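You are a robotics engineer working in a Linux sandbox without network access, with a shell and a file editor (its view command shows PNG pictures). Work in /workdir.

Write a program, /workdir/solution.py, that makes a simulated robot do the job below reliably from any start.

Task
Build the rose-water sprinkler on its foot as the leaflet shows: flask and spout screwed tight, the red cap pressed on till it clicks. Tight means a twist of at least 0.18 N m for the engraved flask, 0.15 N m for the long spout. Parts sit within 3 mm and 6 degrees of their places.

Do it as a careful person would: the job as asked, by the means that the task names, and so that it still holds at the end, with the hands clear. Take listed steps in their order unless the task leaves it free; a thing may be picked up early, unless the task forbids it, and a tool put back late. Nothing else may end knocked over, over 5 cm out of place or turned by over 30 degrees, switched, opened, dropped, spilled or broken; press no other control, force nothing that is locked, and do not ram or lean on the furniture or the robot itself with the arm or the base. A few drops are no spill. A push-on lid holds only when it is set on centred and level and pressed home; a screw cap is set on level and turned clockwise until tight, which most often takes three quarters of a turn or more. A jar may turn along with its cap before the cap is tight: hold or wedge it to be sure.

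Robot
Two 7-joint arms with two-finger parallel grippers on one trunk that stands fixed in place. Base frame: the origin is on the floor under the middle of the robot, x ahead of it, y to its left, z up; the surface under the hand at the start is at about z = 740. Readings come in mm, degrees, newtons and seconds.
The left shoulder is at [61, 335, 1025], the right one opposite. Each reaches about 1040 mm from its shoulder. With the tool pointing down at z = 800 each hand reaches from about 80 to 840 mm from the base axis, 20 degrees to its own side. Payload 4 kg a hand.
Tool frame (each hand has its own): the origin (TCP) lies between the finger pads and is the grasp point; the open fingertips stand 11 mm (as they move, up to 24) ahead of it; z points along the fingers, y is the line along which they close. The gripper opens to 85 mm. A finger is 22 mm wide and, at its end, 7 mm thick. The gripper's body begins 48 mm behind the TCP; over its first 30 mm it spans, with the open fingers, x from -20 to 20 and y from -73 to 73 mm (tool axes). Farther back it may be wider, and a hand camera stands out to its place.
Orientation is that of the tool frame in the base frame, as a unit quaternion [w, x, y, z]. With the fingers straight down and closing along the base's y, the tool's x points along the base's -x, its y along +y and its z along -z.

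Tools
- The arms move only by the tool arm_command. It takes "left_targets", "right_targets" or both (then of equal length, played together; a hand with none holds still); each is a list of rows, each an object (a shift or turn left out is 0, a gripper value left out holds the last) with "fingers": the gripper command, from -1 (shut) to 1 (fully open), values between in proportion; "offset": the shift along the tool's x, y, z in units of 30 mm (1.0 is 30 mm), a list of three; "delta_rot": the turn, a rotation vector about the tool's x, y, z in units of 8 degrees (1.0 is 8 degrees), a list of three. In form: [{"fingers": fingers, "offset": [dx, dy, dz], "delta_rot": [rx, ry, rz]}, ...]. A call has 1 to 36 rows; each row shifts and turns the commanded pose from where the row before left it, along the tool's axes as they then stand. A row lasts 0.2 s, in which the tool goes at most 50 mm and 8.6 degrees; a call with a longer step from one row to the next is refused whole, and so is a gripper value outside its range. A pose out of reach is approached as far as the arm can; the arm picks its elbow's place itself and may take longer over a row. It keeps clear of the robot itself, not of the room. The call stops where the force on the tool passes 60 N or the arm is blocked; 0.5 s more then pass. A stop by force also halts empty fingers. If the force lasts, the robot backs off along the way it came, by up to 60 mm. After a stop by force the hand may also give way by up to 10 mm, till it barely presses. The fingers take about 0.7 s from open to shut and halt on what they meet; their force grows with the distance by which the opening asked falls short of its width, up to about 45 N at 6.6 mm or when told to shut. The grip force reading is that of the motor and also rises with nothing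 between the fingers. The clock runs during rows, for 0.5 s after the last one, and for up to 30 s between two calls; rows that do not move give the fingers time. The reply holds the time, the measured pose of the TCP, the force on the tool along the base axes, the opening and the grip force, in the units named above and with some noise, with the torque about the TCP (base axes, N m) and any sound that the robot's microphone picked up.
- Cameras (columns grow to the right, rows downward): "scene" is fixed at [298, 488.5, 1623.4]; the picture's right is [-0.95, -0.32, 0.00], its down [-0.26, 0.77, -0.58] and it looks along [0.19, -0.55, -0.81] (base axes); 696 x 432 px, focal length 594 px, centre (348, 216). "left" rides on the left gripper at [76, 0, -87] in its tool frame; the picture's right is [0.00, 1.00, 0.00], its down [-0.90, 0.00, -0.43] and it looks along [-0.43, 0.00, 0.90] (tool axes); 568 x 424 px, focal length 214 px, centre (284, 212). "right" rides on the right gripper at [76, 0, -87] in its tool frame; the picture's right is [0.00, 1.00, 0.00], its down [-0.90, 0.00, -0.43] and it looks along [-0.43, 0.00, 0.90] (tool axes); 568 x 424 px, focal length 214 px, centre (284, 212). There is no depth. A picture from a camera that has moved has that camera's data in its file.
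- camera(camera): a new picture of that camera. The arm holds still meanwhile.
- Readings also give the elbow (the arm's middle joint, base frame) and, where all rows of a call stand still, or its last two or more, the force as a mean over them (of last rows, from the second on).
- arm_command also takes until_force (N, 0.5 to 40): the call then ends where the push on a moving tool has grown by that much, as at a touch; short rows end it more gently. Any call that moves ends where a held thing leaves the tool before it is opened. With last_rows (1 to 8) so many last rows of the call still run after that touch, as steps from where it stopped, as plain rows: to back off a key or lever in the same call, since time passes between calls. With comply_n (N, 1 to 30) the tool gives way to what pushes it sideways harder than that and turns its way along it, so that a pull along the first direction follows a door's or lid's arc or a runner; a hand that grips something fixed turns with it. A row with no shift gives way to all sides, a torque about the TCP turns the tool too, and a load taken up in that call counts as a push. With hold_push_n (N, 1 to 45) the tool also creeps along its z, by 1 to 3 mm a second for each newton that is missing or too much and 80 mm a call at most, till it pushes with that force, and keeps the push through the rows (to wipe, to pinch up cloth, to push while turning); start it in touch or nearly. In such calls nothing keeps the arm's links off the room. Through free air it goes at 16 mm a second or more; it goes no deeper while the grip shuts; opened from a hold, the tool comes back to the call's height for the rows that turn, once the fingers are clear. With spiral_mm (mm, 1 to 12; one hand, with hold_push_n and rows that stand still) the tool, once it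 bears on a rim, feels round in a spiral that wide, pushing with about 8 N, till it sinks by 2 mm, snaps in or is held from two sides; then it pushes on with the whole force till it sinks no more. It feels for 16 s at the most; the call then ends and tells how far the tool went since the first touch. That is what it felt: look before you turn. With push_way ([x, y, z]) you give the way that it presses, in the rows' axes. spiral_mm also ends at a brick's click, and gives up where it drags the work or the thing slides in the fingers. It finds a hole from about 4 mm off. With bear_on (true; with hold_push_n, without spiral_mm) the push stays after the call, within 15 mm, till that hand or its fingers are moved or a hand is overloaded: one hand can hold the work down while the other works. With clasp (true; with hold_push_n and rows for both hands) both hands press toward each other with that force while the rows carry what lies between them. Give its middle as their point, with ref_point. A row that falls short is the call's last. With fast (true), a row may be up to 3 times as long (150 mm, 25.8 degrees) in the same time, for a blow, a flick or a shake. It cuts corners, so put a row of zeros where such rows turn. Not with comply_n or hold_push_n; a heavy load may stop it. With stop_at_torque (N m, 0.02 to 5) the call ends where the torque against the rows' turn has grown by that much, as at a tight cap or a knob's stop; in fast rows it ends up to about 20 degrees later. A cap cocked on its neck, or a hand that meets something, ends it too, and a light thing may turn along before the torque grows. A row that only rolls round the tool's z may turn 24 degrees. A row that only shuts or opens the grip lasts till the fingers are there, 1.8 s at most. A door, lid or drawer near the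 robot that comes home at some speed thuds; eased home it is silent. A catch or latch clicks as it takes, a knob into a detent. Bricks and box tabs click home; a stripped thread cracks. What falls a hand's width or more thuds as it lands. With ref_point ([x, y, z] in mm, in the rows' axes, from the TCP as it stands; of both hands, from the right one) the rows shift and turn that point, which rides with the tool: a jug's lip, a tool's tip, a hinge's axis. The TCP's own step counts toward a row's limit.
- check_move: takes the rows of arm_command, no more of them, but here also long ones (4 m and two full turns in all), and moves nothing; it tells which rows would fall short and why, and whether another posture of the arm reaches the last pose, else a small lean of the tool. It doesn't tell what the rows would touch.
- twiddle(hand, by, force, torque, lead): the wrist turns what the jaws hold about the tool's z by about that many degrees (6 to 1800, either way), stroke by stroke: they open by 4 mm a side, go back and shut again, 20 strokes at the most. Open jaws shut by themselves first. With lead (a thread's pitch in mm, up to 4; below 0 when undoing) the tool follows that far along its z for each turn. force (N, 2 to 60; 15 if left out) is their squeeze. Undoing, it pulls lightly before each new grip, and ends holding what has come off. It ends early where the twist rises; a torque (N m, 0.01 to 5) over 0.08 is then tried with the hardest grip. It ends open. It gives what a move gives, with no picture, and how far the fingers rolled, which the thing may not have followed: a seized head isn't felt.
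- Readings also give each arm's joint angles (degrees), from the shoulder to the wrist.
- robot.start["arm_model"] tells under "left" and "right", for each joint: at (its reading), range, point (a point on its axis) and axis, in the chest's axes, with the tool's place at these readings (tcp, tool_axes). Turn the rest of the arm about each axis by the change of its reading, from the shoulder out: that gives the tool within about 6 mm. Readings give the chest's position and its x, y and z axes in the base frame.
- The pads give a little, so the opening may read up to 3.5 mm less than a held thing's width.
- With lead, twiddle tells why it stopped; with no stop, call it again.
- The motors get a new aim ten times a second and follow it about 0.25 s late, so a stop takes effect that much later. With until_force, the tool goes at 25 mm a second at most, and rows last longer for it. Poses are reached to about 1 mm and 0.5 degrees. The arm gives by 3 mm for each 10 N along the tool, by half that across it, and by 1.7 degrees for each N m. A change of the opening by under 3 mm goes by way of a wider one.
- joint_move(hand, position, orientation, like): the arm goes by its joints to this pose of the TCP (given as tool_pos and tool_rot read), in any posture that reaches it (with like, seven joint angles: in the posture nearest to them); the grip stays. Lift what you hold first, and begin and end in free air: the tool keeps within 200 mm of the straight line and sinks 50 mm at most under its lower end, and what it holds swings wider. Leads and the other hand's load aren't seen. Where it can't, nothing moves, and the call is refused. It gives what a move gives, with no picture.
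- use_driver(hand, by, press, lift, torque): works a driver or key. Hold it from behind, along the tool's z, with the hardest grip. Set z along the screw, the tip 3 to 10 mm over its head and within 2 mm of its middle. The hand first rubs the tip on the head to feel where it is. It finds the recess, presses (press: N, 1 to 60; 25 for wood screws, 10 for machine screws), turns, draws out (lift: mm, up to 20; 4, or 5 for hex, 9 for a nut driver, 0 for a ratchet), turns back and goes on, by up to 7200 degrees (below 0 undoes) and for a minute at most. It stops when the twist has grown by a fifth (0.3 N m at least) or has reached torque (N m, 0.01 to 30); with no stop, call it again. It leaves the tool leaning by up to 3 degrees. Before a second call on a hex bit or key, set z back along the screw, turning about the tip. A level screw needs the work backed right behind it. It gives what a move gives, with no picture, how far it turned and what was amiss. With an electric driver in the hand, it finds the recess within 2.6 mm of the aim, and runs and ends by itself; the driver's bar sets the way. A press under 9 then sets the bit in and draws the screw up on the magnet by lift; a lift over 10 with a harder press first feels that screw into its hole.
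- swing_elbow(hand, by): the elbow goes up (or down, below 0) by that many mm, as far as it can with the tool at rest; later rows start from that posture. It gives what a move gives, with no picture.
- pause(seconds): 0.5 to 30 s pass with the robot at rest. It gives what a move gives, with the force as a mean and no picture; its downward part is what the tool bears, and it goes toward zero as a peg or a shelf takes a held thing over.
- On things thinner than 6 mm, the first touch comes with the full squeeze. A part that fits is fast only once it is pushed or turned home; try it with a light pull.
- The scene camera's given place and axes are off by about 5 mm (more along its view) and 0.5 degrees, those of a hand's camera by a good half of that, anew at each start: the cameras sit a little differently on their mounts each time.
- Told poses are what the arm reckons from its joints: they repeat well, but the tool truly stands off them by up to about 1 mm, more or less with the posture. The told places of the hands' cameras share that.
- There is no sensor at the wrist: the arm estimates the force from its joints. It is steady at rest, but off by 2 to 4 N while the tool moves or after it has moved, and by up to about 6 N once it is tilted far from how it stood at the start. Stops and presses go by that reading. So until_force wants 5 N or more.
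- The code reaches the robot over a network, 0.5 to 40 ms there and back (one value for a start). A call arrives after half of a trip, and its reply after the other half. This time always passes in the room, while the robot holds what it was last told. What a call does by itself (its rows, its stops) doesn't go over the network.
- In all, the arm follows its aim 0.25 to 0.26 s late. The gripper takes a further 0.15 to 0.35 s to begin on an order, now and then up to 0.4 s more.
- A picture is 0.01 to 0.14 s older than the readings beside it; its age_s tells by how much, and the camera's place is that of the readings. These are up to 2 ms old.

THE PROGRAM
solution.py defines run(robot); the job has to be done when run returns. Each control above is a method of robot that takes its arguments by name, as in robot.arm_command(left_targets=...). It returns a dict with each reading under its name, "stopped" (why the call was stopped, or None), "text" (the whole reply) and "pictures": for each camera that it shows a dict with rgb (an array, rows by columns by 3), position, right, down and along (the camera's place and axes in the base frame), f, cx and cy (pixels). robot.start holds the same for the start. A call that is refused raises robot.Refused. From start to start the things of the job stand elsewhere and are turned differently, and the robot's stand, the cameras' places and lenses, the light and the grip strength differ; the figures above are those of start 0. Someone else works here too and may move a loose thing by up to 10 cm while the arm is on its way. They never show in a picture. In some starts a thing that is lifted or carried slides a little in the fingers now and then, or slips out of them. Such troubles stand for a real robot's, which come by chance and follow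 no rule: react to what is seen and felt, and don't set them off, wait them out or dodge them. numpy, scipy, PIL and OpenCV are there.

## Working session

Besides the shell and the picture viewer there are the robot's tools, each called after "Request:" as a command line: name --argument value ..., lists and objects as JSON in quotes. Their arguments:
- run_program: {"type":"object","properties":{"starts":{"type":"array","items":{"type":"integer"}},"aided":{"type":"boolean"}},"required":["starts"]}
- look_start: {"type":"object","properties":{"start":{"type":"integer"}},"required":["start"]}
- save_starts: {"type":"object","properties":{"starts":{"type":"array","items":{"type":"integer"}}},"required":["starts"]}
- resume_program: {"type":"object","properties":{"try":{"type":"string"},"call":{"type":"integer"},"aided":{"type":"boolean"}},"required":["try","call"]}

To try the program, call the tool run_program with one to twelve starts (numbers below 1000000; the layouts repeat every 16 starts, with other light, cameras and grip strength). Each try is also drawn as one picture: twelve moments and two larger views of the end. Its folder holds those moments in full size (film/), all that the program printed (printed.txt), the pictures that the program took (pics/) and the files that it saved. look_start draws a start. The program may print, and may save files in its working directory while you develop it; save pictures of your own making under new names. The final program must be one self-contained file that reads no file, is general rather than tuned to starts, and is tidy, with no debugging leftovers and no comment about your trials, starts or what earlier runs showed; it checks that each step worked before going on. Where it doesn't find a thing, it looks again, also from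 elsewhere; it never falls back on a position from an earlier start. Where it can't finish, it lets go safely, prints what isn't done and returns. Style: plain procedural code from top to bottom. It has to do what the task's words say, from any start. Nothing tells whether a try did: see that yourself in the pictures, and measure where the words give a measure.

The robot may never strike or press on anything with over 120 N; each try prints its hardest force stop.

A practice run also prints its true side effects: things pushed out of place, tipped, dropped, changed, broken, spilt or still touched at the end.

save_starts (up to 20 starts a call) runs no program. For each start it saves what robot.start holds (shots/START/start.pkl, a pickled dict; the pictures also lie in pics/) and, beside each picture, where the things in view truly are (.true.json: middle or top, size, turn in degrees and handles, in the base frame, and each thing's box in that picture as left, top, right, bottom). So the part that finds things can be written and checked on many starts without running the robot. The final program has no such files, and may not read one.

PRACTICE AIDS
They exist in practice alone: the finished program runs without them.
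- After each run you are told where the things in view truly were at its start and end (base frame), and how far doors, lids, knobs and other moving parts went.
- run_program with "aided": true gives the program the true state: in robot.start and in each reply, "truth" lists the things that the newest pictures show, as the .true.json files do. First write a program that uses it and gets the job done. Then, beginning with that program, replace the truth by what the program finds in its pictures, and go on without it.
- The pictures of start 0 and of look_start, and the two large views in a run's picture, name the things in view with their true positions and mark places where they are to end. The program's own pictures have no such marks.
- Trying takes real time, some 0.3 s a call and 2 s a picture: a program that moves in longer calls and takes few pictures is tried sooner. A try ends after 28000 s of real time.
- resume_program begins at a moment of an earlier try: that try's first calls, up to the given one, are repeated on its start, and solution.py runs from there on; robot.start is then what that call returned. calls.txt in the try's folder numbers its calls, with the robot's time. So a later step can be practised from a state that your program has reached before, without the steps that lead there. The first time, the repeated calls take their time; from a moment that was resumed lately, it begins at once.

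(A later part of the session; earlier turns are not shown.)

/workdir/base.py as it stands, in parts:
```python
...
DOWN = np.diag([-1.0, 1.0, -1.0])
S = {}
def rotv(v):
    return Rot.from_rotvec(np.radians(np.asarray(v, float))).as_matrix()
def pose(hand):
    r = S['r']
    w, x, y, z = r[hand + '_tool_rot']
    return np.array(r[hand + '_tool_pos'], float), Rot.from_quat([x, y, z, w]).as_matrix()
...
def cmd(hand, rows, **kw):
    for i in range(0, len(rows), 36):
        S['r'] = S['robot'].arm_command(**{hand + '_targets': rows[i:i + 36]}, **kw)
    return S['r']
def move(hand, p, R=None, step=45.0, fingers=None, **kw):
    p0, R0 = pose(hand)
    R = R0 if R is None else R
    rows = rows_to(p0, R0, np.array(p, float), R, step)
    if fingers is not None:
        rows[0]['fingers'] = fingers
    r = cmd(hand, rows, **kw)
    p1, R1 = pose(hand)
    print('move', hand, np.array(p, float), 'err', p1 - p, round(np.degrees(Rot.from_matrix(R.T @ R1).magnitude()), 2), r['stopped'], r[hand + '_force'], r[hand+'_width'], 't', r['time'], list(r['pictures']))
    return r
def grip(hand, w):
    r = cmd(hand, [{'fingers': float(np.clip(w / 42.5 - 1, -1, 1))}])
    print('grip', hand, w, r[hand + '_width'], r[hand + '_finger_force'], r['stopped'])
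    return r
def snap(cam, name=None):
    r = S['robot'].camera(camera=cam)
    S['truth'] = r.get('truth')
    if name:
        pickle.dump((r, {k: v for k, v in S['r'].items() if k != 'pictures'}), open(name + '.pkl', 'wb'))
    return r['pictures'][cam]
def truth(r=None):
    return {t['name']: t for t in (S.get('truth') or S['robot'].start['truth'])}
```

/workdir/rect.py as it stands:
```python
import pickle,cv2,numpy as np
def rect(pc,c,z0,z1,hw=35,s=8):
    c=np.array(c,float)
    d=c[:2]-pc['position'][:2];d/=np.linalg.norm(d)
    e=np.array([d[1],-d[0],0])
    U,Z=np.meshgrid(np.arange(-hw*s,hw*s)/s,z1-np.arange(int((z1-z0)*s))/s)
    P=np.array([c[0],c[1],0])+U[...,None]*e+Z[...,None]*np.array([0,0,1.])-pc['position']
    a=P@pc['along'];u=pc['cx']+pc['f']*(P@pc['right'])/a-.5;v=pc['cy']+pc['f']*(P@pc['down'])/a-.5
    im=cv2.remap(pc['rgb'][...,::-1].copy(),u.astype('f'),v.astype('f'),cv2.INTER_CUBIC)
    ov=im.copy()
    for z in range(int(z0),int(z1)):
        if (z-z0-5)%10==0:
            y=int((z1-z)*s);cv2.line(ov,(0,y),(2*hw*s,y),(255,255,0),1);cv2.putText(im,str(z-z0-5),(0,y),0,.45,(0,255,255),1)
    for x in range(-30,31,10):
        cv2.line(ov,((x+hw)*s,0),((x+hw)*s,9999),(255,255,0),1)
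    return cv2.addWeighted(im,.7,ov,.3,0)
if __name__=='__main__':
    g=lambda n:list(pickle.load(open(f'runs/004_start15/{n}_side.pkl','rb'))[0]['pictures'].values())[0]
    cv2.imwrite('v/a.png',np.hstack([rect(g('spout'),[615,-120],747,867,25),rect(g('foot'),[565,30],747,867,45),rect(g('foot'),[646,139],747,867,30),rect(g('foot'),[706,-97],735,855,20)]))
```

View /workdir/v/a.png

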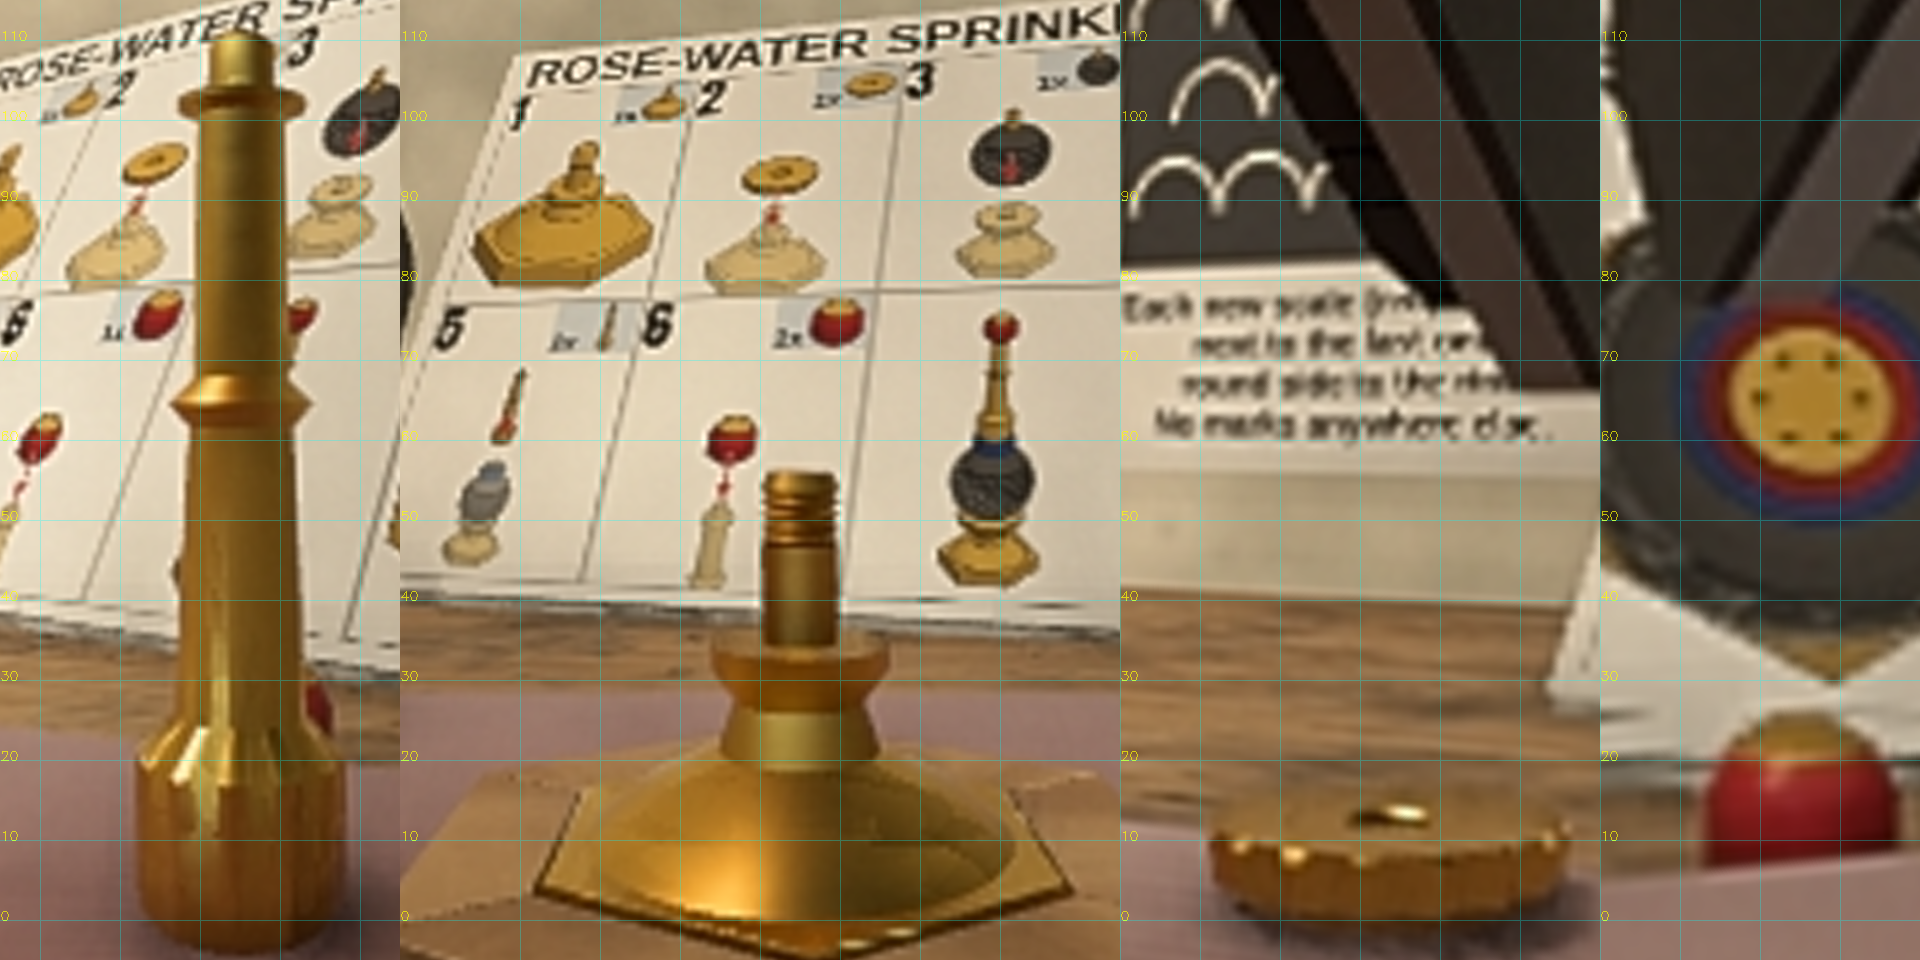

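```bash
cd /workdir; cat >> base.py <<'E'
LOG = open('log.txt', 'w')
_print = print
def print(*a):
    _print(*a, file=LOG, flush=True)
def extra(r):
    keys = ('time', '_tool_', '_force:', '_moment', '_width', '_joint angles', '_elbow', 'chest', 'joints allow')
    return ' | '.join(l for l in r['text'].split('\n') if not any(k in l.split(':')[0] + ':' for k in keys))
def show(tag, hand):
    r = S['r']; p, R = pose(hand)
    print(tag, 't', r['time'], p, 'F', r[hand + '_force'], 'M', r[hand + '_moment'], 'w', r[hand + '_width'], r[hand + '_finger_force'], r['stopped'], extra(r))
def ext(w):
    return 24.3 - 57.15 * (1 - np.sqrt(1 - (-0.103 + w / 114.3) ** 2))
def tr(name, cam='scene', save=None):
    snap(cam, save)
    t = truth().get(name)
    print('TRUE', name, t and (t['centre'], t['yaw'], t['tilt'], t['foot_top_z']))
    return t
def fine(h, p, R=DOWN):
    move(h, p, R)
    for i in range(3):
        if np.linalg.norm(pose(h)[0] - p) < 0.35: break
        move(h, p, R)
E
cat > ex3.py <<'E'
def run(robot):
    S['robot'] = robot; S['r'] = robot.start
    T = truth()
    h = 'right'
    move('left', [400, 420, 1050], DOWN)
    F = np.array(T['sprinkler foot']['centre']); F[2] = 752
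    c = np.array(T['fluted cup']['centre'])
    move(h, [c[0], c[1], 900], DOWN)
    for i in range(3):
        cmd(h, [{}]); show('zero', h)
    for d in [0.5, 0.5, 1, -1, -2]:
        cmd(h, [{'offset': [0, d / 30, 0]}]); show('step %s' % d, h)
    grip(h, 62)
    fine(h, [c[0], c[1], 800])
    c = np.array(tr('fluted cup', h)['centre'])
    fine(h, [c[0], c[1], 752 + 1.5 + ext(45)])
    grip(h, 40); show('grip', h)
    move(h, [c[0], c[1], 840], DOWN)
    tr('fluted cup', h, 'cup_held')
    fine(h, [F[0], F[1], 807 + 5 + 1.5 + ext(45)])
    tr('fluted cup', h, 'cup_over')
    move(h, [F[0], F[1], 785 - 3 + 1.5 + ext(45)], DOWN, step=3, until_force=6); show('down', h)
    tr('fluted cup', h, 'cup_on')
    grip(h, 62)
    move(h, [F[0], F[1], 900], DOWN)
    tr('fluted cup', h, 'cup_done')
    c = np.array(T['engraved flask']['centre'])
    move(h, [c[0], c[1], 900], DOWN, fingers=1)
    c = np.array(tr('engraved flask', h)['centre'])
    fine(h, [c[0], c[1], 752 + 40])
    grip(h, 50); show('grip', h)
    move(h, [c[0], c[1], 807 + 40 + 15], DOWN)
    tr('engraved flask', h, 'flask_held')
    fine(h, [F[0], F[1], 807 + 40 + 5])
    move(h, [F[0], F[1], 797 + 40 - 3], DOWN, step=3, until_force=6); show('down', h)
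    tr('engraved flask', h, 'flask_on')
    for i in range(4):
        S['r'] = robot.twiddle(hand=h, by=360, force=20, torque=0.25, lead=2.5); show('twiddle', h)
        tr('engraved flask', h)
    move(h, [F[0], F[1], 950], DOWN, fingers=1)
    tr('engraved flask', h, 'flask_done')
E
cat base.py ex3.py > solution.py
```

```text
(no output)
```

Request:
run_program --starts '[9]' --aided true

```text
start 9: the program ran to its end; ended at 147 s after 53 calls; force stops 0; side effects: none; picture: runs/005_start9/film.png
truly, at the start (base frame, mm): fluted cup middle [611.0, 30.0, 758.0], turned 85.0 degrees; blue ring middle [574.0, -60.0, 758.0], turned 32.0 degrees; engraved flask middle [426.0, 170.0, 792.0], turned 29.0 degrees; long spout middle [565.0, -120.0, 806.0], turned -90.0 degrees; red cap middle [490.0, -49.0, 764.0], turned -2.0 degrees; tumbler middle [575.0, -332.0, 769.0], turned -90.0 degrees; tumbler middle [575.0, -413.0, 769.0], turned -90.0 degrees; tumbler middle [656.0, -332.0, 769.0], turned -90.0 degrees; tumbler middle [656.0, -413.0, 769.0], turned -90.0 degrees; tumbler middle [575.0, -494.0, 769.0], turned -90.0 degrees; sprinkler foot middle [515.0, 30.0, 779.0], turned -90.0 degrees; red work board middle [515.0, 30.0, 751.0], turned -90.0 degrees; tumbler middle [656.0, -494.0, 769.0], turned -90.0 degrees; sprinkler leaflet middle [820.0, -19.0, 873.0], turned -104.0 degrees
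truly, at the end (base frame, mm): fluted cup middle [515.0, 30.0, 792.0], turned 85.0 degrees; blue ring middle [574.0, -60.0, 758.0], turned 32.0 degrees; engraved flask middle [515.0, 30.0, 838.0], turned 11.0 degrees; long spout middle [565.0, -120.0, 806.0], turned -90.0 degrees; red cap middle [490.0, -49.0, 764.0], turned -2.0 degrees; sprinkler foot middle [515.0, 30.0, 779.0], turned -90.0 degrees; red work board middle [515.0, 30.0, 751.0], turned -90.0 degrees; sprinkler leaflet middle [820.0, -19.0, 873.0], turned -104.0 degrees; tumbler middle [575.0, -332.0, 769.0], turned -90.0 degrees; tumbler middle [656.0, -332.0, 769.0], turned -90.0 degrees
```

```bash
cd /workdir; cat $(ls -d runs/* | tail -1)/log.txt | cut -c1-600
```

```text
move left [ 400.  420. 1050.] err [ 0.1 -1.2  0. ] 0.11 None [2.7, 0.2, -1.0] 85.3 t 2.3 []
move right [611.  30. 900.] err [-0.2  0.7 -0.3] 0.11 None [1.4, 1.0, -1.4] 85.3 t 4.6 []
zero t 5.3 [610.7  30.4 899.7] F [1.5, 0.6, -1.7] M [-0.1, 0.19, 0.03] w 85.3 0.0 None left_mean force: [2.4, 0.41, -2.05] | right_mean force: [1.22, 0.63, -1.31]
zero t 6.0 [610.7  30.4 899.8] F [1.3, 0.4, -1.2] M [-0.07, 0.19, 0.03] w 85.3 0.0 None left_mean force: [2.4, 0.4, -2.03] | right_mean force: [1.37, 0.53, -1.49]
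zero t 6.8 [610.7  30.4 899.7] F [1.1, 0.6, -1.4] M [-0.09, 0.17, 0.02] w 85.3 0.0 None left_mean force: [2.38, 0.49, -2.06] | right_mean force: [1.29, 0.62, -1.29]
step 0.5 t 7.5 [610.7  30.4 899.7] F [1.0, 0.6, -1.4] M [-0.07, 0.18, 0.01] w 85.3 0.0 None 
step 0.5 t 8.2 [610.   31.5 899.5] F [1.4, 1.4, -1.7] M [-0.17, 0.25, 0.02] w 85.3 0.1 None 
step 1 t 9.0 [610.8  32.2 900.2] F [0.9, 0.4, -1.1] M [-0.06, 0.1, 0.04] w 85.3 0.1 None 
step -1 t 9.7 [610.2  31.3 900. ] F [0.7, 0.8, -0.9] M [-0.1, 0.04, 0.08] w 85.3 0.0 None 
step -2 t 10.4 [611.   29.1 900.3] F [1.1, 0.4, -0.7] M [-0.09, 0.15, 0.0] w 85.3 0.1 None 
grip right 62 62.6 0.0 None
move right [611.  30. 800.] err [-0.2  0.2  0.2] 0.16 None [2.2, -0.6, -1.2] 62.6 t 12.9 []
TRUE fluted cup ([611.0, 30.0, 758.0], 85.0, 0, [752.0, 764.0])
move right [611.   30.  775.3] err [-1.3  0.  -0.3] 0.53 None [0.5, 0.4, -0.9] 61.9 t 13.8 []
move right [611.   30.  775.3] err [ 1.4 -0.6 -0. ] 0.53 None [0.9, 0.7, -0.4] 62.6 t 14.6 []
move right [611.   30.  775.3] err [-0.1 -0.5 -0. ] 0.28 None [-0.2, 0.3, -1.1] 62.6 t 15.3 []
move right [611.   30.  775.3] err [-0.4  1.4 -0.4] 0.26 None [1.9, -0.2, -0.7] 62.6 t 16.1 []
grip right 40 44.5 20.7 None
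grip t 18.1 [610.9  30.9 775.4] F [1.2, -0.2, -1.1] M [-0.07, 0.21, -0.06] w 44.5 20.7 None left_mean force: [1.74, 0.4, -1.79] | right_mean force: [1.54, -0.29, -1.14]
move right [611.  30. 840.] err [-0.6 -0.3 -0.1] 0.11 None [0.5, 0.1, -1.8] 44.5 t 19.0 []
TRUE fluted cup ([611.0, 30.0, 822.0], 85.0, 1, [816.0, 829.0])
move right [515.   30.  835.3] err [0.8 0.6 0.2] 0.36 None [1.5, 0.8, -0.4] 44.5 t 20.9 []
move right [515.   30.  835.3] err [ 0.1 -0.3  0.1] 0.26 None [0.5, 0.8, 0.4] 44.5 t 22.4 []
TRUE fluted cup ([515.0, 30.0, 818.0], 85.0, 1, [811.0, 825.0])
move right [515.   30.  805.3] err [-0.3  0.3  4.3] 0.47 stopped in row 11 (right hand): the force on the tool changed by as much as was asked; the commanded pose now lies on the row's line, as far along as the tool got [0.5, 0.6, -1.0] 44.5 t 25.6 []
down t 25.6 [514.7  30.3 809.6] F [0.5, 0.6, -1.0] M [-0.2, 0.04, 0.05] w 44.5 21.1 stopped in row 11 (right hand): the force on the tool changed by as much as was asked; the commanded pose now lies on the row's line, as far along as the tool got stopped in row 11 (right hand): the force on the tool changed by as much as was asked; the commanded pose now lies on the row's line, as far along as the tool got
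TRUE fluted cup ([515.0, 30.0, 792.0], 85.0, 1, [786.0, 799.0])
grip right 62 62.6 0.1 None
move right [515.  30. 900.] err [ 0.8 -0.5 -0.6] 0.28 None [-0.2, 0.0, -1.0] 62.6 t 28.1 []
TRUE fluted cup ([514.0, 30.0, 792.0], 84.0, 0, [786.0, 798.0])
move right [426. 170. 900.] err [ 0.1 -0.1  0.6] 0.16 None [0.8, 0.3, -0.7] 85.3 t 29.5 []
TRUE engraved flask ([426.0, 170.0, 792.0], 29.0, 0, [752.0, 833.0])
move right [426. 170. 792.] err [0.3 1.  0. ] 0.16 None [1.3, 0.2, 0.1] 85.3 t 30.7 []
move right [426. 170. 792.] err [-0.7 -0.6 -0.7] 0.16 None [0.3, 0.3, -0.2] 85.3 t 31.5 []
move right [426. 170. 792.] err [ 0.7 -0.2  0.7] 0.49 None [1.1, 1.0, -0.8] 85.3 t 32.2 []
move right [426. 170. 792.] err [-0.4  0.3 -0.6] 0.16 None [1.8, 0.4, -1.3] 85.3 t 33.0 []
grip right 50 57.1 34.4 None
grip t 34.9 [425.6 170.2 791.6] F [1.9, 0.0, -0.7] M [-0.02, 0.17, -0.04] w 57.1 34.4 None left_mean force: [0.71, 1.81, -0.95] | right_mean force: [1.78, 0.14, -0.76]
move right [426. 170. 862.] err [-0.7  0.5 -0.3] 0.11 None [1.0, 0.5, -1.4] 57.1 t 36.0 []
TRUE engraved flask ([426.0, 171.0, 862.0], 29.0, 0, [822.0, 903.0])
move right [515.  30. 852.] err [ 0.3  0.3 -0.2] 0.2 None [0.6, 0.6, -1.9] 57.1 t 37.3 []
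move right [515.  30. 852.] err [ 0.8 -0.3  0.6] 0.11 None [-0.9, 0.6, -1.3] 57.1 t 38.1 []
move right [515.  30. 852.] err [-0.9 -0.3  0.2] 0.11 None [0.2, 1.1, -0.7] 57.1 t 38.8 []
move right [515.  30. 852.] err [ 0.   0.6 -0.2] 0.0 None [0.6, 0.3, -0.6] 57.1 t 39.5 []
move right [515.  30. 834.] err [-0.1 -0.4  8.3] 0.16 stopped in row 6 (right hand): the force on the tool changed by as much as was asked; the commanded pose now lies on the row's line, as far along as the tool got [-0.5, 0.5, 0.0] 57.1 t 41.2 []
down t 41.2 [514.9  29.6 842.3] F [-0.5, 0.5, 0.0] M [-0.14, 0.13, -0.02] w 57.1 34.6 stopped in row 6 (right hand): the force on the tool changed by as much as was asked; the commanded pose now lies on the row's line, as far along as the tool got stopped in row 6 (right hand): the force on the tool changed by as much as was asked; the commanded pose now lies on the row's line, as far along as the tool got
TRUE engraved flask ([515.0, 30.0, 843.0], 29.0, 0, [802.0, 883.0])
twiddle t 63.8 [515.2  29.7 841.1] F [0.8, 0.5, -0.5] M [-0.29, 0.07, -0.05] w 70.4 0.1 None left_mean force: [0.85, 0.67, -1.4] | right_mean force: [0.6, 0.54, -0.75] | fingers rolled: 360.0 | strokes: 3
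TRUE engraved flask ([515.0, 30.0, 841.0], 29.0, 0, [801.0, 882.0])
twiddle t 96.7 [515.8  29.9 840.3] F [-0.8, 0.2, -0.9] M [-0.18, -0.18, 0.01] w 70.7 0.0 None left_mean force: [0.85, -0.6, -2.38] | right_mean force: [-1.01, 0.37, -1.04] | fingers rolled: 360.0 | strokes: 4
TRUE engraved flask ([515.0, 30.0, 840.0], 30.0, 0, [799.0, 880.0])
twiddle t 129.2 [514.9  30.1 839.9] F [1.0, 1.1, -0.4] M [-0.27, 0.15, -0.09] w 70.7 0.0 None left_mean force: [1.96, -1.38, -2.54] | right_mean force: [0.83, 0.82, -0.46] | fingers rolled: 360.0 | strokes: 4
TRUE engraved flask ([515.0, 30.0, 838.0], 29.0, 0, [798.0, 879.0])
twiddle t 141.5 [515.1  30.3 840.1] F [0.2, 0.2, -1.1] M [-0.05, -0.02, 0.03] w 70.7 0.0 the twist at the wrist rose to the torque asked for left_mean force: [2.02, -1.83, -2.75] | right_mean force: [0.54, 0.35, -1.16] | fingers rolled: 11.0 | strokes: 2 | stopped: the twist at the wrist rose to the torque asked for
TRUE engraved flask ([515.0, 30.0, 838.0], 11.0, 0, [798.0, 879.0])
move right [515.  30. 950.] err [-1.4  0.2 -1.6] 2.21 None [0.7, 0.4, -1.6] 85.3 t 146.8 []
TRUE engraved flask ([515.0, 30.0, 838.0], 11.0, 0, [798.0, 879.0])
```

```bash
cd /workdir; tail -4 runs/005_start9/calls.txt; python3 - <<'E'
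s=open('base.py').read()
s=s.replace("""    p0, R0 = pose(hand)
    R = R0 if R is None else R
""","""    p0, R0 = pose(hand)
    a = S.get('aim' + hand)
    if a is not None and np.linalg.norm(a[0] - p0) < 2 and Rot.from_matrix(a[1].T @ R0).magnitude() < 0.02:
        p0, R0 = a
    R = R0 if R is None else R
""").replace("""    p1, R1 = pose(hand)
    print('move'""","""    p1, R1 = pose(hand)
    S['aim' + hand] = (np.array(p, float), R) if not r['stopped'] else None
    print('move'""").replace("r['stopped'], r[hand + '_force'], r[hand+'_width'], 't', r['time'], list(r['pictures']))","(r['stopped'] or '')[:40], r[hand + '_force'], r[hand+'_width'], 't', r['time'])").replace("r[hand + '_finger_force'], r['stopped'], extra(r))","r[hand + '_finger_force'], extra(r))").replace("'chest', 'joints allow')","'chest', 'joints allow', 'mean force')")
s=s[:s.index('def fine')]
open('base.py','w').write(s)
E
cat > ex4.py <<'E'
def run(robot):
    S['robot'] = robot; S['r'] = robot.start
    h = 'right'
    if 'right_tool_pos' not in S['r']:
        S['r'] = robot.pause(seconds=0.5)
    print(S['r']['right_joint angles'], S['r']['right_tool_rot'])
    F = np.array([515, 30, 752.])
    c = [574, -60]
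    move(h, [c[0], c[1], 950], DOWN, fingers=0.1)
    move(h, [c[0], c[1], 810], DOWN)
    c = np.array(tr('blue ring', h)['centre'])
    move(h, [c[0], c[1], 752 + 1.5 + ext(30)], DOWN)
    grip(h, 25); show('grip', h)
    move(h, [c[0], c[1], 920], DOWN)
    tr('blue ring', h, 'ring_held')
    move(h, [F[0] + 1.5, F[1], 879 + 5 + 1.5 + ext(30)], DOWN)
    move(h, [F[0] + 1.5, F[1], 857 - 3 + 1.5 + ext(30)], DOWN, step=3, until_force=6); show('down', h)
    tr('blue ring', h, 'ring_on')
    grip(h, 47)
    move(h, [F[0], F[1], 940], DOWN)
    tr('blue ring', h, 'ring_done')
    c = [565, -120]
    move(h, [c[0], c[1], 940], DOWN)
    move(h, [c[0], c[1], 752 + 68 + 24], DOWN)
    grip(h, 0); show('grip', h)
    tr('long spout', h, 'spout_grip')
    move(h, [c[0], c[1], 879 + 68 + 24 + 15], DOWN)
    tr('long spout', h, 'spout_held')
    move(h, [F[0] + 1, F[1] + 1, 879 + 68 + 24 + 15], DOWN)
    move(h, [F[0] + 1, F[1] + 1, 879 + 68 + 24 + 4], DOWN)
    tr('long spout', h, 'spout_over')
    move(h, [F[0] + 1, F[1] + 1, 869 + 68 + 24 - 3], DOWN, step=3, until_force=6); show('down', h)
    tr('long spout', h, 'spout_on')
    for i in range(2):
        S['r'] = robot.twiddle(hand=h, by=720, force=20, torque=0.22, lead=1.5); show('twiddle', h)
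        tr('long spout', h)
    move(h, [F[0], F[1], 1030], DOWN, fingers=0)
    tr('long spout', h, 'spout_done')
    c = [490, -49]
    move(h, [c[0], c[1] - 40, 1030], DOWN)
    move(h, [c[0], c[1], 810], DOWN)
    c = np.array(tr('red cap', h)['centre'])
    move(h, [c[0], c[1], 752 + 4 + ext(25)], DOWN)
    grip(h, 0); show('grip', h)
    move(h, [c[0], c[1], 977 + 4 + 24 + 15], DOWN)
    tr('red cap', h, 'cap_held')
    move(h, [F[0], F[1], 977 + 4 + 24 + 15], DOWN)
    move(h, [F[0], F[1], 977 + 4 + 24 + 4], DOWN)
    move(h, [F[0], F[1], 970 + 4 + 24 - 5], DOWN, step=3, until_force=6); show('down', h)
    tr('red cap', h, 'cap_on')
    for f in [10, 15, 20, 25, 30]:
        cmd(h, [{}] * 5, hold_push_n=f); show('push %d' % f, h)
        if 'click' in S['r']['text']: break
    tr('red cap', h, 'cap_pressed')
    grip(h, 50)
    move(h, [F[0], F[1], 1060], DOWN)
    tr('red cap', h, 'cap_done')
E
cat base.py ex4.py > solution.py
```

```text
50 141.5 s twiddle
51 141.6 s camera
52 146.8 s arm_command
53 146.9 s camera
```

Request:
resume_program --try "005_start9" --call 66 --aided true

```text
refused: call: 1 to 53 in that try
```

Request:
resume_program --try "005_start9" --call 52 --aided true

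```text
start 9: the program ran to its end; ended at 214 s after 50 calls; force stops 1, the hardest at 82 N; side effects: none; picture: runs/006_start9/film.png
truly, at the start (base frame, mm): fluted cup middle [611.0, 30.0, 758.0], turned 85.0 degrees; blue ring middle [574.0, -60.0, 758.0], turned 32.0 degrees; engraved flask middle [426.0, 170.0, 792.0], turned 29.0 degrees; long spout middle [565.0, -120.0, 806.0], turned -90.0 degrees; red cap middle [490.0, -49.0, 764.0], turned -2.0 degrees; tumbler middle [575.0, -332.0, 769.0], turned -90.0 degrees; tumbler middle [575.0, -413.0, 769.0], turned -90.0 degrees; tumbler middle [656.0, -332.0, 769.0], turned -90.0 degrees; tumbler middle [656.0, -413.0, 769.0], turned -90.0 degrees; tumbler middle [575.0, -494.0, 769.0], turned -90.0 degrees; sprinkler foot middle [515.0, 30.0, 779.0], turned -90.0 degrees; red work board middle [515.0, 30.0, 751.0], turned -90.0 degrees; tumbler middle [656.0, -494.0, 769.0], turned -90.0 degrees; sprinkler leaflet middle [820.0, -19.0, 873.0], turned -104.0 degrees
truly, at the end (base frame, mm): fluted cup middle [515.0, 30.0, 792.0], turned 84.0 degrees; blue ring middle [576.0, -61.0, 758.0], turned 33.0 degrees; engraved flask middle [515.0, 30.0, 838.0], turned 10.0 degrees; long spout middle [559.0, -40.0, 763.0], turned -122.0 degrees; red cap middle [522.0, 30.0, 887.0], turned -14.0 degrees; sprinkler foot middle [515.0, 30.0, 779.0], turned -90.0 degrees; red work board middle [515.0, 30.0, 751.0], turned -90.0 degrees; sprinkler leaflet middle [820.0, -19.0, 873.0], turned -104.0 degrees
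```

```bash
cd /workdir; cat $(ls -d runs/* | tail -1)/log.txt | cut -c1-400
```

```text
[67.3, 76.3, 114.3, 65.8, -86.3, 117.4, -175.4] [0.001, -0.019, 1.0, -0.003]
move right [574. -60. 950.] err [0.5 0.4 0.6] 0.62  [0.4, 1.1, -1.1] 47.3 t 148.0
move right [574. -60. 810.] err [ 2.1  1.1 15.5] 1.42  [-0.9, 1.8, 25.6] 48.3 t 149.3
TRUE blue ring ([574.0, -60.0, 758.0], 32.0, 0, [752.0, 764.0])
move right [574.  -60.  777.1] err [ 6.7  1.7 44.2] 4.24 stopped in row 2 (right hand): the force [2.4, 0.1, 0.1] 47.9 t 150.4
grip right 25 25.2 0.0 None
grip t 151.3 [579.4 -57.1 822.8] F [1.1, 1.1, -1.7] M [-0.21, 0.22, -0.08] w 25.2 0.0 stops so far: 1, the hardest at 82 N
move right [574. -60. 920.] err [0.6 0.3 0.1] 0.34  [1.1, -0.1, -1.2] 25.2 t 152.6
TRUE blue ring ([574.0, -60.0, 758.0], 32.0, 0, [752.0, 764.0])
move right [516.5  30.  909.1] err [-0.7 -1.8 -0.4] 0.23  [1.0, -0.1, -0.3] 25.2 t 154.2
move right [516.5  30.  879.1] err [ 0.8 -0.2  0.6] 0.36  [-0.1, 0.4, -0.4] 25.2 t 156.7
down t 156.7 [517.3  29.8 879.7] F [-0.1, 0.4, -0.4] M [-0.11, -0.05, -0.03] w 25.2 0.0 stops so far: 1, the hardest at 82 N
TRUE blue ring ([574.0, -60.0, 758.0], 32.0, 0, [752.0, 764.0])
grip right 47 47.3 0.0 None
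move right [515.  30. 940.] err [  0.   -1.7 -20.9] 0.49  [0.5, 1.2, -0.8] 47.3 t 159.1
TRUE blue ring ([574.0, -60.0, 758.0], 32.0, 0, [752.0, 764.0])
move right [ 565. -120.  940.] err [-0.3 -0.5  0.5] 0.38  [1.6, 1.4, 0.1] 47.3 t 160.5
move right [ 565. -120.  844.] err [ 0.5 -0.5  0.4] 0.16  [0.9, 0.8, 0.3] 47.3 t 161.6
grip right 0 15.3 43.8 None
grip t 163.0 [ 565.3 -120.5  844.1] F [0.1, 0.5, -0.2] M [-0.22, -0.09, 0.02] w 15.3 43.8 stops so far: 1, the hardest at 82 N
TRUE long spout ([565.0, -120.0, 806.0], -91.0, 0, [752.0, 860.0])
move right [ 565. -120.  986.] err [-0.3 -1.   0.8] 0.11  [2.1, -0.3, -1.6] 15.3 t 164.4
TRUE long spout ([565.0, -121.0, 949.0], -91.0, 0, [895.0, 1003.0])
move right [516.  31. 986.] err [  6.8 -23.9   0.1] 0.32  [0.2, -0.4, -0.7] 15.3 t 166.1
move right [516.  31. 975.] err [  3.7 -18.4   6.7] 0.56  [0.2, 0.7, -1.3] 15.3 t 166.8
TRUE long spout ([520.0, 13.0, 944.0], -91.0, 0, [890.0, 998.0])
move right [516.  31. 958.] err [  0.5 -11.8  12.7] 0.93  [1.3, 0.0, 0.6] 15.3 t 168.6
down t 168.6 [516.5  19.2 970.7] F [1.3, 0.0, 0.6] M [0.08, 0.15, 0.08] w 15.3 43.7 right hand out of reach, approached as far as the arm can: row 6 (row 6: joint 6, 7 at its end (1 is at the shoulder); short by 4.0 mm and 1.0 degrees) | stops so far: 1, the hardest at 82 N
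TRUE long spout ([517.0, 20.0, 933.0], -91.0, 1, [879.0, 987.0])
twiddle t 184.9 [516.9  18.4 968.6] F [1.6, 1.1, -1.1] M [-0.22, 0.39, 0.05] w 0.0 34.4 stops so far: 1, the hardest at 82 N | fingers rolled: 0.0 | strokes: 0 | stopped: the grip shut on nothing
TRUE long spout ([559.0, -40.0, 763.0], -122.0, 94, [746.0, 779.0])
twiddle t 187.0 [516.9  18.4 968.6] F [1.5, 0.7, -0.7] M [-0.16, 0.38, 0.05] w 0.0 34.9 stops so far: 1, the hardest at 82 N | fingers rolled: 0.0 | strokes: 0 | stopped: the jaws are shut, and hold nothing
TRUE long spout ([559.0, -40.0, 763.0], -122.0, 94, [746.0, 779.0])
move right [ 515.   30. 1030.] err [-0.1 -0.1  0.9] 0.32  [1.0, -0.8, -0.6] 42.8 t 192.3
TRUE long spout ([559.0, -40.0, 763.0], -122.0, 94, [746.0, 779.0])
move right [ 490.  -89. 1030.] err [ 0.1 -0.1  1. ] 0.34  [1.3, 0.6, -0.6] 42.8 t 193.6
move right [490. -49. 810.] err [ 0.2 -0.7  0.3] 0.34  [1.3, 0.3, -0.4] 42.8 t 195.2
TRUE red cap ([490.0, -49.0, 764.0], -2.0, 0, [752.0, 776.0])
move right [490.  -49.  779.9] err [ 1.  -3.2  4. ] 1.29  [-0.7, -5.1, 7.9] 42.8 t 195.9
grip right 0 24.8 43.6 None
grip t 197.8 [490.6 -50.3 782.3] F [0.3, -2.9, 4.6] M [0.44, -0.07, 0.06] w 24.8 43.6 stops so far: 1, the hardest at 82 N
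move right [ 490.  -49. 1020.] err [ 0.3  3.4 -1.9] 0.57  [1.0, 1.6, -1.3] 24.8 t 199.5
TRUE red cap ([489.0, -46.0, 999.0], -3.0, 1, [987.0, 1012.0])
move right [ 515.   30. 1020.] err [ 0.9 -0.2 -0.5] 0.28  [2.1, 0.1, -1.0] 24.8 t 200.5
move right [ 515.   30. 1009.] err [ 0.3 -0.5 -0.8] 0.28  [1.0, 1.0, 0.1] 24.8 t 201.2
move right [515.  30. 993.] err [ 0.7 -0.2 -1. ] 0.28  [1.0, 0.4, 0.1] 24.8 t 203.0
down t 203.0 [515.7  29.8 992. ] F [1.0, 0.4, 0.1] M [-0.07, 0.09, -0.06] w 24.8 43.8 stops so far: 1, the hardest at 82 N
TRUE red cap ([515.0, 30.0, 974.0], -3.0, 1, [962.0, 986.0])
push 10 t 204.5 [516.2  29.9 971.1] F [1.1, 0.6, 0.0] M [-0.09, 0.11, -0.04] w 24.8 43.8 stops so far: 1, the hardest at 82 N
push 15 t 206.1 [515.8  30.  940.6] F [0.9, -0.5, -0.3] M [0.07, 0.05, 0.09] w 24.8 43.7 stops so far: 1, the hardest at 82 N
push 20 t 207.6 [515.9  29.8 910.2] F [0.6, 0.7, -0.1] M [-0.17, 0.06, -0.01] w 24.8 43.6 stops so far: 1, the hardest at 82 N
push 25 t 209.1 [517.3  30.4 904.4] F [-3.1, -3.3, 19.9] M [-0.2, 0.09, 0.03] w 24.8 43.6 stops so far: 1, the hardest at 82 N
push 30 t 210.7 [521.1  30.1 893.5] F [3.2, -2.0, 22.6] M [-0.17, 0.27, -0.04] w 24.5 43.5 stops so far: 1, the hardest at 82 N
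TRUE red cap ([522.0, 30.0, 887.0], -14.0, 30, [869.0, 904.0])
grip right 50 50.3 0.1 None
move right [ 515.   30. 1060.] err [ -3.1   1.5 -18. ] 1.08  [0.2, 1.2, -0.9] 50.3 t 213.6
TRUE red cap ([522.0, 30.0, 887.0], -14.0, 31, [869.0, 905.0])
```

View /workdir/runs/006_start9/film.png

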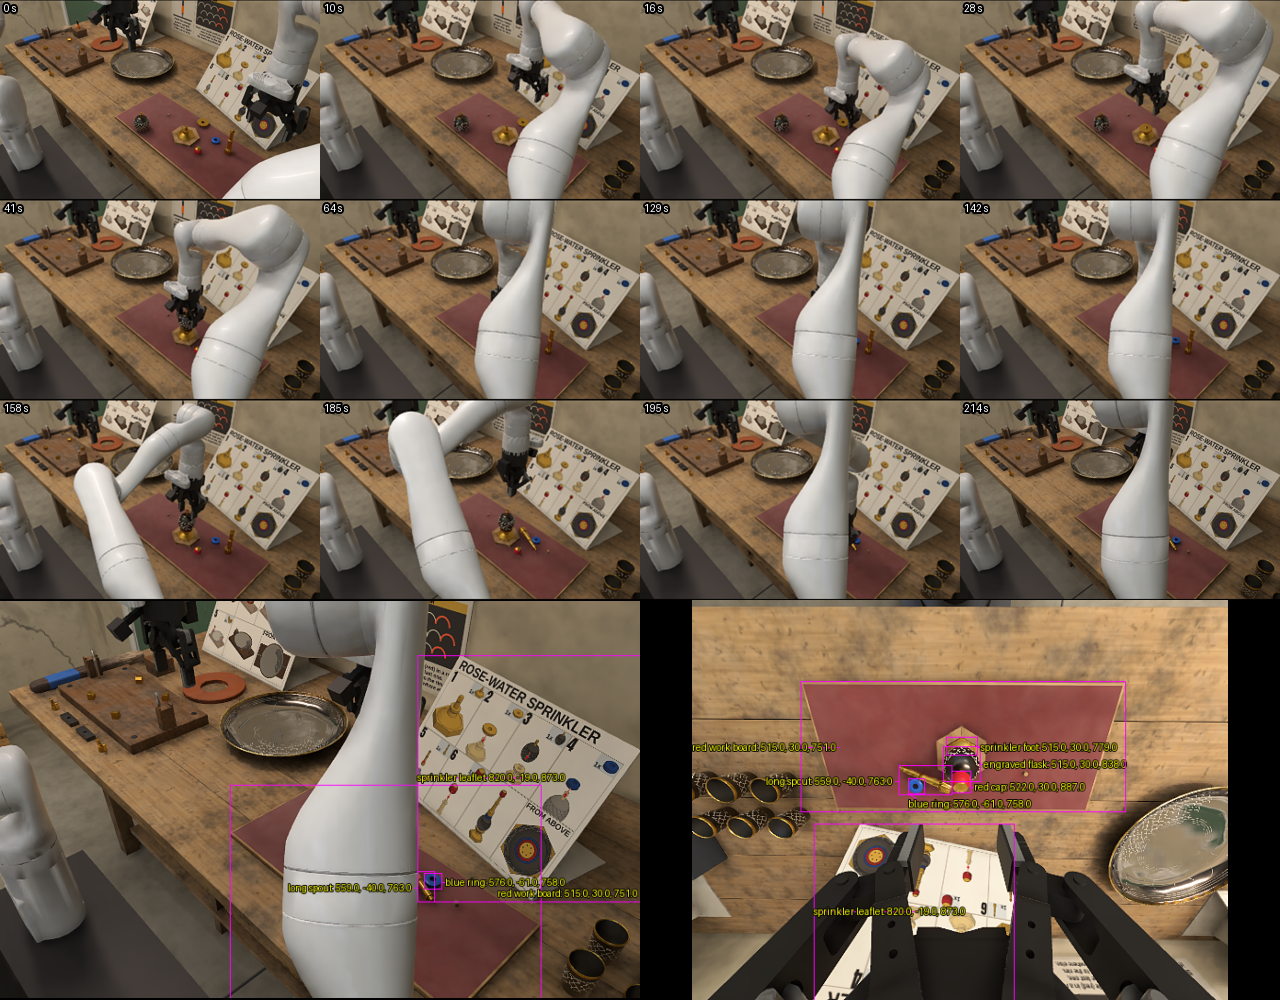

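```bash
cd /workdir; cat >> base.py <<'E'
def yawR(a):
    return rotv([0, 0, a]) @ DOWN
def roll(h, deg):
    n = int(np.ceil(abs(deg) / 24))
    S['aim' + h] = None
    return cmd(h, [{'delta_rot': [0, 0, deg / n / 8]}] * n)
def torque_curve(h, n, step):
    grip(h, 0)
    for i in range(n):
        r = cmd(h, [{'delta_rot': [0, 0, step / 8]}, {}, {}])
        p, R = pose(h)
        print('  yaw %.1f' % np.degrees(np.arctan2(R[1, 1], R[0, 1])), 'Mz', r[h + '_moment'][2], extra(r))
E
cat > ex5.py <<'E'
def run(robot):
    S['robot'] = robot; S['r'] = robot.start
    T = truth()
    h = 'right'
    F = np.array(T['sprinkler foot']['centre']); F[2] = 752
    # left camera looks along -y, level
    RL = rotv([0, 0, -90]) @ rotv([0, -64.5, 0]) @ DOWN
    def observe(camp):
        move('left', np.array(camp) - RL @ np.array([76, 0, -87]), RL)
    move('left', [450, 400, 1050], DOWN)
    observe([F[0], F[1] + 260, 960]); show('obs', 'left')
    move(h, [F[0], F[1], 900], DOWN)
    snap('left', 'g_yaw0')
    move(h, [F[0], F[1], 900], yawR(-90))
    snap('left', 'g_yaw90_85')
    grip(h, 45); snap('left', 'g_yaw90_45')
    grip(h, 62)
    Y = yawR(-90)
    c = np.array(T['fluted cup']['centre'])
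    move(h, [c[0], c[1], 900], DOWN)
    move(h, [c[0], c[1], 752 + 1.5 + ext(45)])
    grip(h, 0); show('grip', h)
    move(h, [c[0], c[1], 900], DOWN)
    move(h, [F[0], F[1] + 80, 940], Y)
    snap('left', 'cup_side')
    move(h, [F[0], F[1], 900], Y)
    move(h, [F[0] + 2, F[1], 807 + 3 + 1.5 + ext(45)], Y)
    move(h, [F[0] + 2, F[1], 786 - 3 + 1.5 + ext(45)], Y, step=3, until_force=6); show('down', h)
    if pose(h)[0][2] > 815:
        cmd(h, [{}] * 5, hold_push_n=8, spiral_mm=5); show('spiral', h)
    grip(h, 62)
    move(h, [F[0], F[1], 900], Y)
    observe([F[0], F[1] + 400, 960])
    c = np.array(T['engraved flask']['centre'])
    move(h, [c[0], c[1], 900], DOWN, fingers=1)
    c = np.array(tr('engraved flask', h)['centre'])
    move(h, [c[0], c[1], 752 + 40])
    grip(h, 0); show('grip', h)
    move(h, [c[0], c[1], 950], DOWN)
    move(h, [F[0], F[1], 950], Y)
    observe([F[0], F[1] + 190, 935])
    snap('left', 'flask_side')
    observe([F[0], F[1] + 280, 960])
    Y = yawR(-110)
    move(h, [F[0], F[1] + 2, 807 + 40 + 3], Y)
    move(h, [F[0], F[1] + 2, 797 + 40 - 3], Y, step=3, until_force=6); show('down', h)
    if pose(h)[0][2] > 844.5:
        cmd(h, [{}] * 5, hold_push_n=8, spiral_mm=5); show('spiral', h)
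    print(S['r']['right_joint angles'])
    S['r'] = robot.twiddle(hand=h, by=1500, force=20, torque=0.25, lead=1.5); show('twiddle', h)
    print(S['r']['right_joint angles'], S['r']['right_tool_rot'])
    tr('engraved flask', h)
    torque_curve(h, 14, 1.0)
    tr('engraved flask', h)
    grip(h, 85)
E
cat base.py ex5.py > solution.py
```

```text
(no output)
```

Request:
run_program --starts '[9]' --aided true

```text
start 9: the program ran to its end; ended at 151 s after 52 calls; force stops 0; side effects: none; picture: runs/007_start9/film.png
truly, at the start (base frame, mm): fluted cup middle [611.0, 30.0, 758.0], turned 85.0 degrees; blue ring middle [574.0, -60.0, 758.0], turned 32.0 degrees; engraved flask middle [426.0, 170.0, 792.0], turned 29.0 degrees; long spout middle [565.0, -120.0, 806.0], turned -90.0 degrees; red cap middle [490.0, -49.0, 764.0], turned -2.0 degrees; tumbler middle [575.0, -332.0, 769.0], turned -90.0 degrees; tumbler middle [575.0, -413.0, 769.0], turned -90.0 degrees; tumbler middle [656.0, -332.0, 769.0], turned -90.0 degrees; tumbler middle [656.0, -413.0, 769.0], turned -90.0 degrees; tumbler middle [575.0, -494.0, 769.0], turned -90.0 degrees; sprinkler foot middle [515.0, 30.0, 779.0], turned -90.0 degrees; red work board middle [515.0, 30.0, 751.0], turned -90.0 degrees; tumbler middle [656.0, -494.0, 769.0], turned -90.0 degrees; sprinkler leaflet middle [820.0, -19.0, 873.0], turned -104.0 degrees
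truly, at the end (base frame, mm): fluted cup middle [516.0, 30.0, 792.0], turned -6.0 degrees; blue ring middle [574.0, -60.0, 758.0], turned 32.0 degrees; engraved flask middle [515.0, 30.0, 839.0], turned 46.0 degrees; long spout middle [565.0, -120.0, 806.0], turned -90.0 degrees; red cap middle [490.0, -49.0, 764.0], turned -2.0 degrees; sprinkler foot middle [515.0, 30.0, 779.0], turned -91.0 degrees; red work board middle [515.0, 30.0, 751.0], turned -90.0 degrees; sprinkler leaflet middle [820.0, -19.0, 873.0], turned -104.0 degrees; tumbler middle [575.0, -332.0, 769.0], turned -90.0 degrees; tumbler middle [656.0, -332.0, 769.0], turned -90.0 degrees
```

```bash
cd /workdir; cat $(ls -d runs/* | tail -1)/log.txt | cut -c1-400 | grep -v "^move"; tail -3 $(ls -d runs/* | tail -1)/calls.txt
```

```text
obs t 5.1 [ 500.5  224.2 1003.4] F [1.9, 1.9, -3.8] M [-0.53, 0.3, -0.27] w 85.3 0.1 left hand out of reach, approached as far as the arm can: row 12 (row 12: joint 6, 7 at its end (1 is at the shoulder); short by 16.0 mm and 7.0 degrees)
grip right 45 45.2 0.0 None
grip right 62 62.6 0.0 None
grip right 0 44.5 43.6 None
grip t 20.4 [610.2  30.7 775. ] F [0.5, 0.8, 0.0] M [-0.2, 0.12, 0.0] w 44.5 43.6 
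down t 29.8 [516.   31.3 809. ] F [0.8, -0.1, 0.4] M [0.02, 0.09, -0.01] w 44.5 44.0 stopped in row 9 (right hand): the force on the tool changed by as much as was asked; the commanded pose now lies on the row's line, as far along as the tool got
grip right 62 61.9 0.0 None
TRUE engraved flask ([426.0, 170.0, 792.0], 29.0, 0, [752.0, 833.0])
grip right 0 57.1 43.8 None
grip t 39.5 [426.9 170.  791.8] F [0.3, 0.8, -0.2] M [-0.26, 0.01, -0.05] w 57.1 43.8 
down t 47.9 [515.7  33.8 846.9] F [1.4, 1.5, 0.4] M [-0.27, 0.16, -0.06] w 57.1 43.7 stopped in row 5 (right hand): the force on the tool changed by as much as was asked; the commanded pose now lies on the row's line, as far along as the tool got
spiral t 65.0 [514.4  29.7 842.4] F [4.9, -4.4, 8.1] M [-0.33, -0.03, 0.04] w 56.4 42.0 the right tool went since the first touch: [-1.3, -4.1, -4.6]
[25.5, 49.8, -25.0, 73.0, 21.3, 61.4, 16.3]
twiddle t 131.8 [515.8  28.9 841.7] F [0.4, 0.7, -0.2] M [-0.08, 0.03, 0.09] w 70.0 0.1 fingers rolled: 940.0 | strokes: 6
[56.0, 50.8, 36.5, 74.2, -31.4, 65.0, -167.6] [-0.003, -0.249, 0.969, 0.006]
TRUE engraved flask ([515.0, 30.0, 839.0], 59.0, 0, [799.0, 880.0])
grip right 0 56.8 43.9 None
  yaw 118.1 Mz 0.1 
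  yaw 117.1 Mz 0.05 
  yaw 116.1 Mz 0.05 
  yaw 115.1 Mz -0.02 
  yaw 114.2 Mz 0.01 
  yaw 113.0 Mz 0.06 
  yaw 111.9 Mz 0.07 
  yaw 111.0 Mz 0.08 
  yaw 110.0 Mz 0.04 
  yaw 109.0 Mz 0.16 
  yaw 108.1 Mz 0.13 
  yaw 107.1 Mz 0.1 
  yaw 106.1 Mz 0.11 
  yaw 105.1 Mz 0.1 
TRUE engraved flask ([515.0, 30.0, 839.0], 46.0, 0, [798.0, 880.0])
grip right 85 84.7 0.0 None
50 149.5 s arm_command
51 149.6 s camera
52 150.9 s arm_command
```

```bash
cd /workdir; python3 - <<'E'
import pickle,cv2,numpy as np
from rect import rect
D='runs/007_start9/'
def g(n):
    r,rd=pickle.load(open(D+n+'.pkl','rb'));return r['pictures']['left'],np.array(rd['right_tool_pos'])
def grid(pc,c,axis,z0,z1,hw,s):
    e=np.array(axis,float)
    U,Z=np.meshgrid(np.arange(-hw*s,hw*s)/s,z1-np.arange(int((z1-z0)*s))/s)
    P=c+U[...,None]*e+Z[...,None]*np.array([0,0,1.])-pc['position']
    a=P@pc['along'];u=pc['cx']+pc['f']*(P@pc['right'])/a-.5;v=pc['cy']+pc['f']*(P@pc['down'])/a-.5
    im=cv2.remap(pc['rgb'][...,::-1].copy(),u.astype('f'),v.astype('f'),cv2.INTER_CUBIC)
    im=(255*(im/255.)**.6).astype('u1');ov=im.copy()
    st=20 if s<5 else 10
    for z in range(z0,z1):
        if z%st==0:
            y=int((z1-z)*s);cv2.line(ov,(0,y),(9999,y),(255,255,0),1);cv2.putText(im,str(z),(0,y),0,.45,(0,0,255),1)
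    for x in range(-hw,hw):
        if x%st==0:
            cv2.line(ov,(int((x+hw)*s),0),(int((x+hw)*s),9999),(255,255,0),1);cv2.putText(im,str(x),(int((x+hw)*s),12),0,.35,(0,0,255),1)
    return cv2.addWeighted(im,.7,ov,.3,0)
ims=[]
for n in ['g_yaw0','g_yaw90_85','g_yaw90_45']:
    pc,p=g(n);print(pc['position']-p)
    ims.append(grid(pc,p,[1,0,0],-40,280,120 if n=='g_yaw0' else 90,3))
cv2.imwrite('v/a.png',np.hstack(ims))
ims=[]
for n in ['cup_side','flask_side']:
    pc,p=g(n);print(pc['position']-p,p)
    ims.append(grid(pc,p,[1,0,0],-50,60,50,7))
cv2.imwrite('v/b.png',np.hstack(ims))
E
```

```text
[-50.3 305.   96.3]
[-49.8 303.5  97.1]
[-49.7 303.5  97.1]
[-49.3 223.2  57.4] [514.1 110.7 939.8]
[-49.9 300.8  44. ] [515.4  31.  951.7]
```

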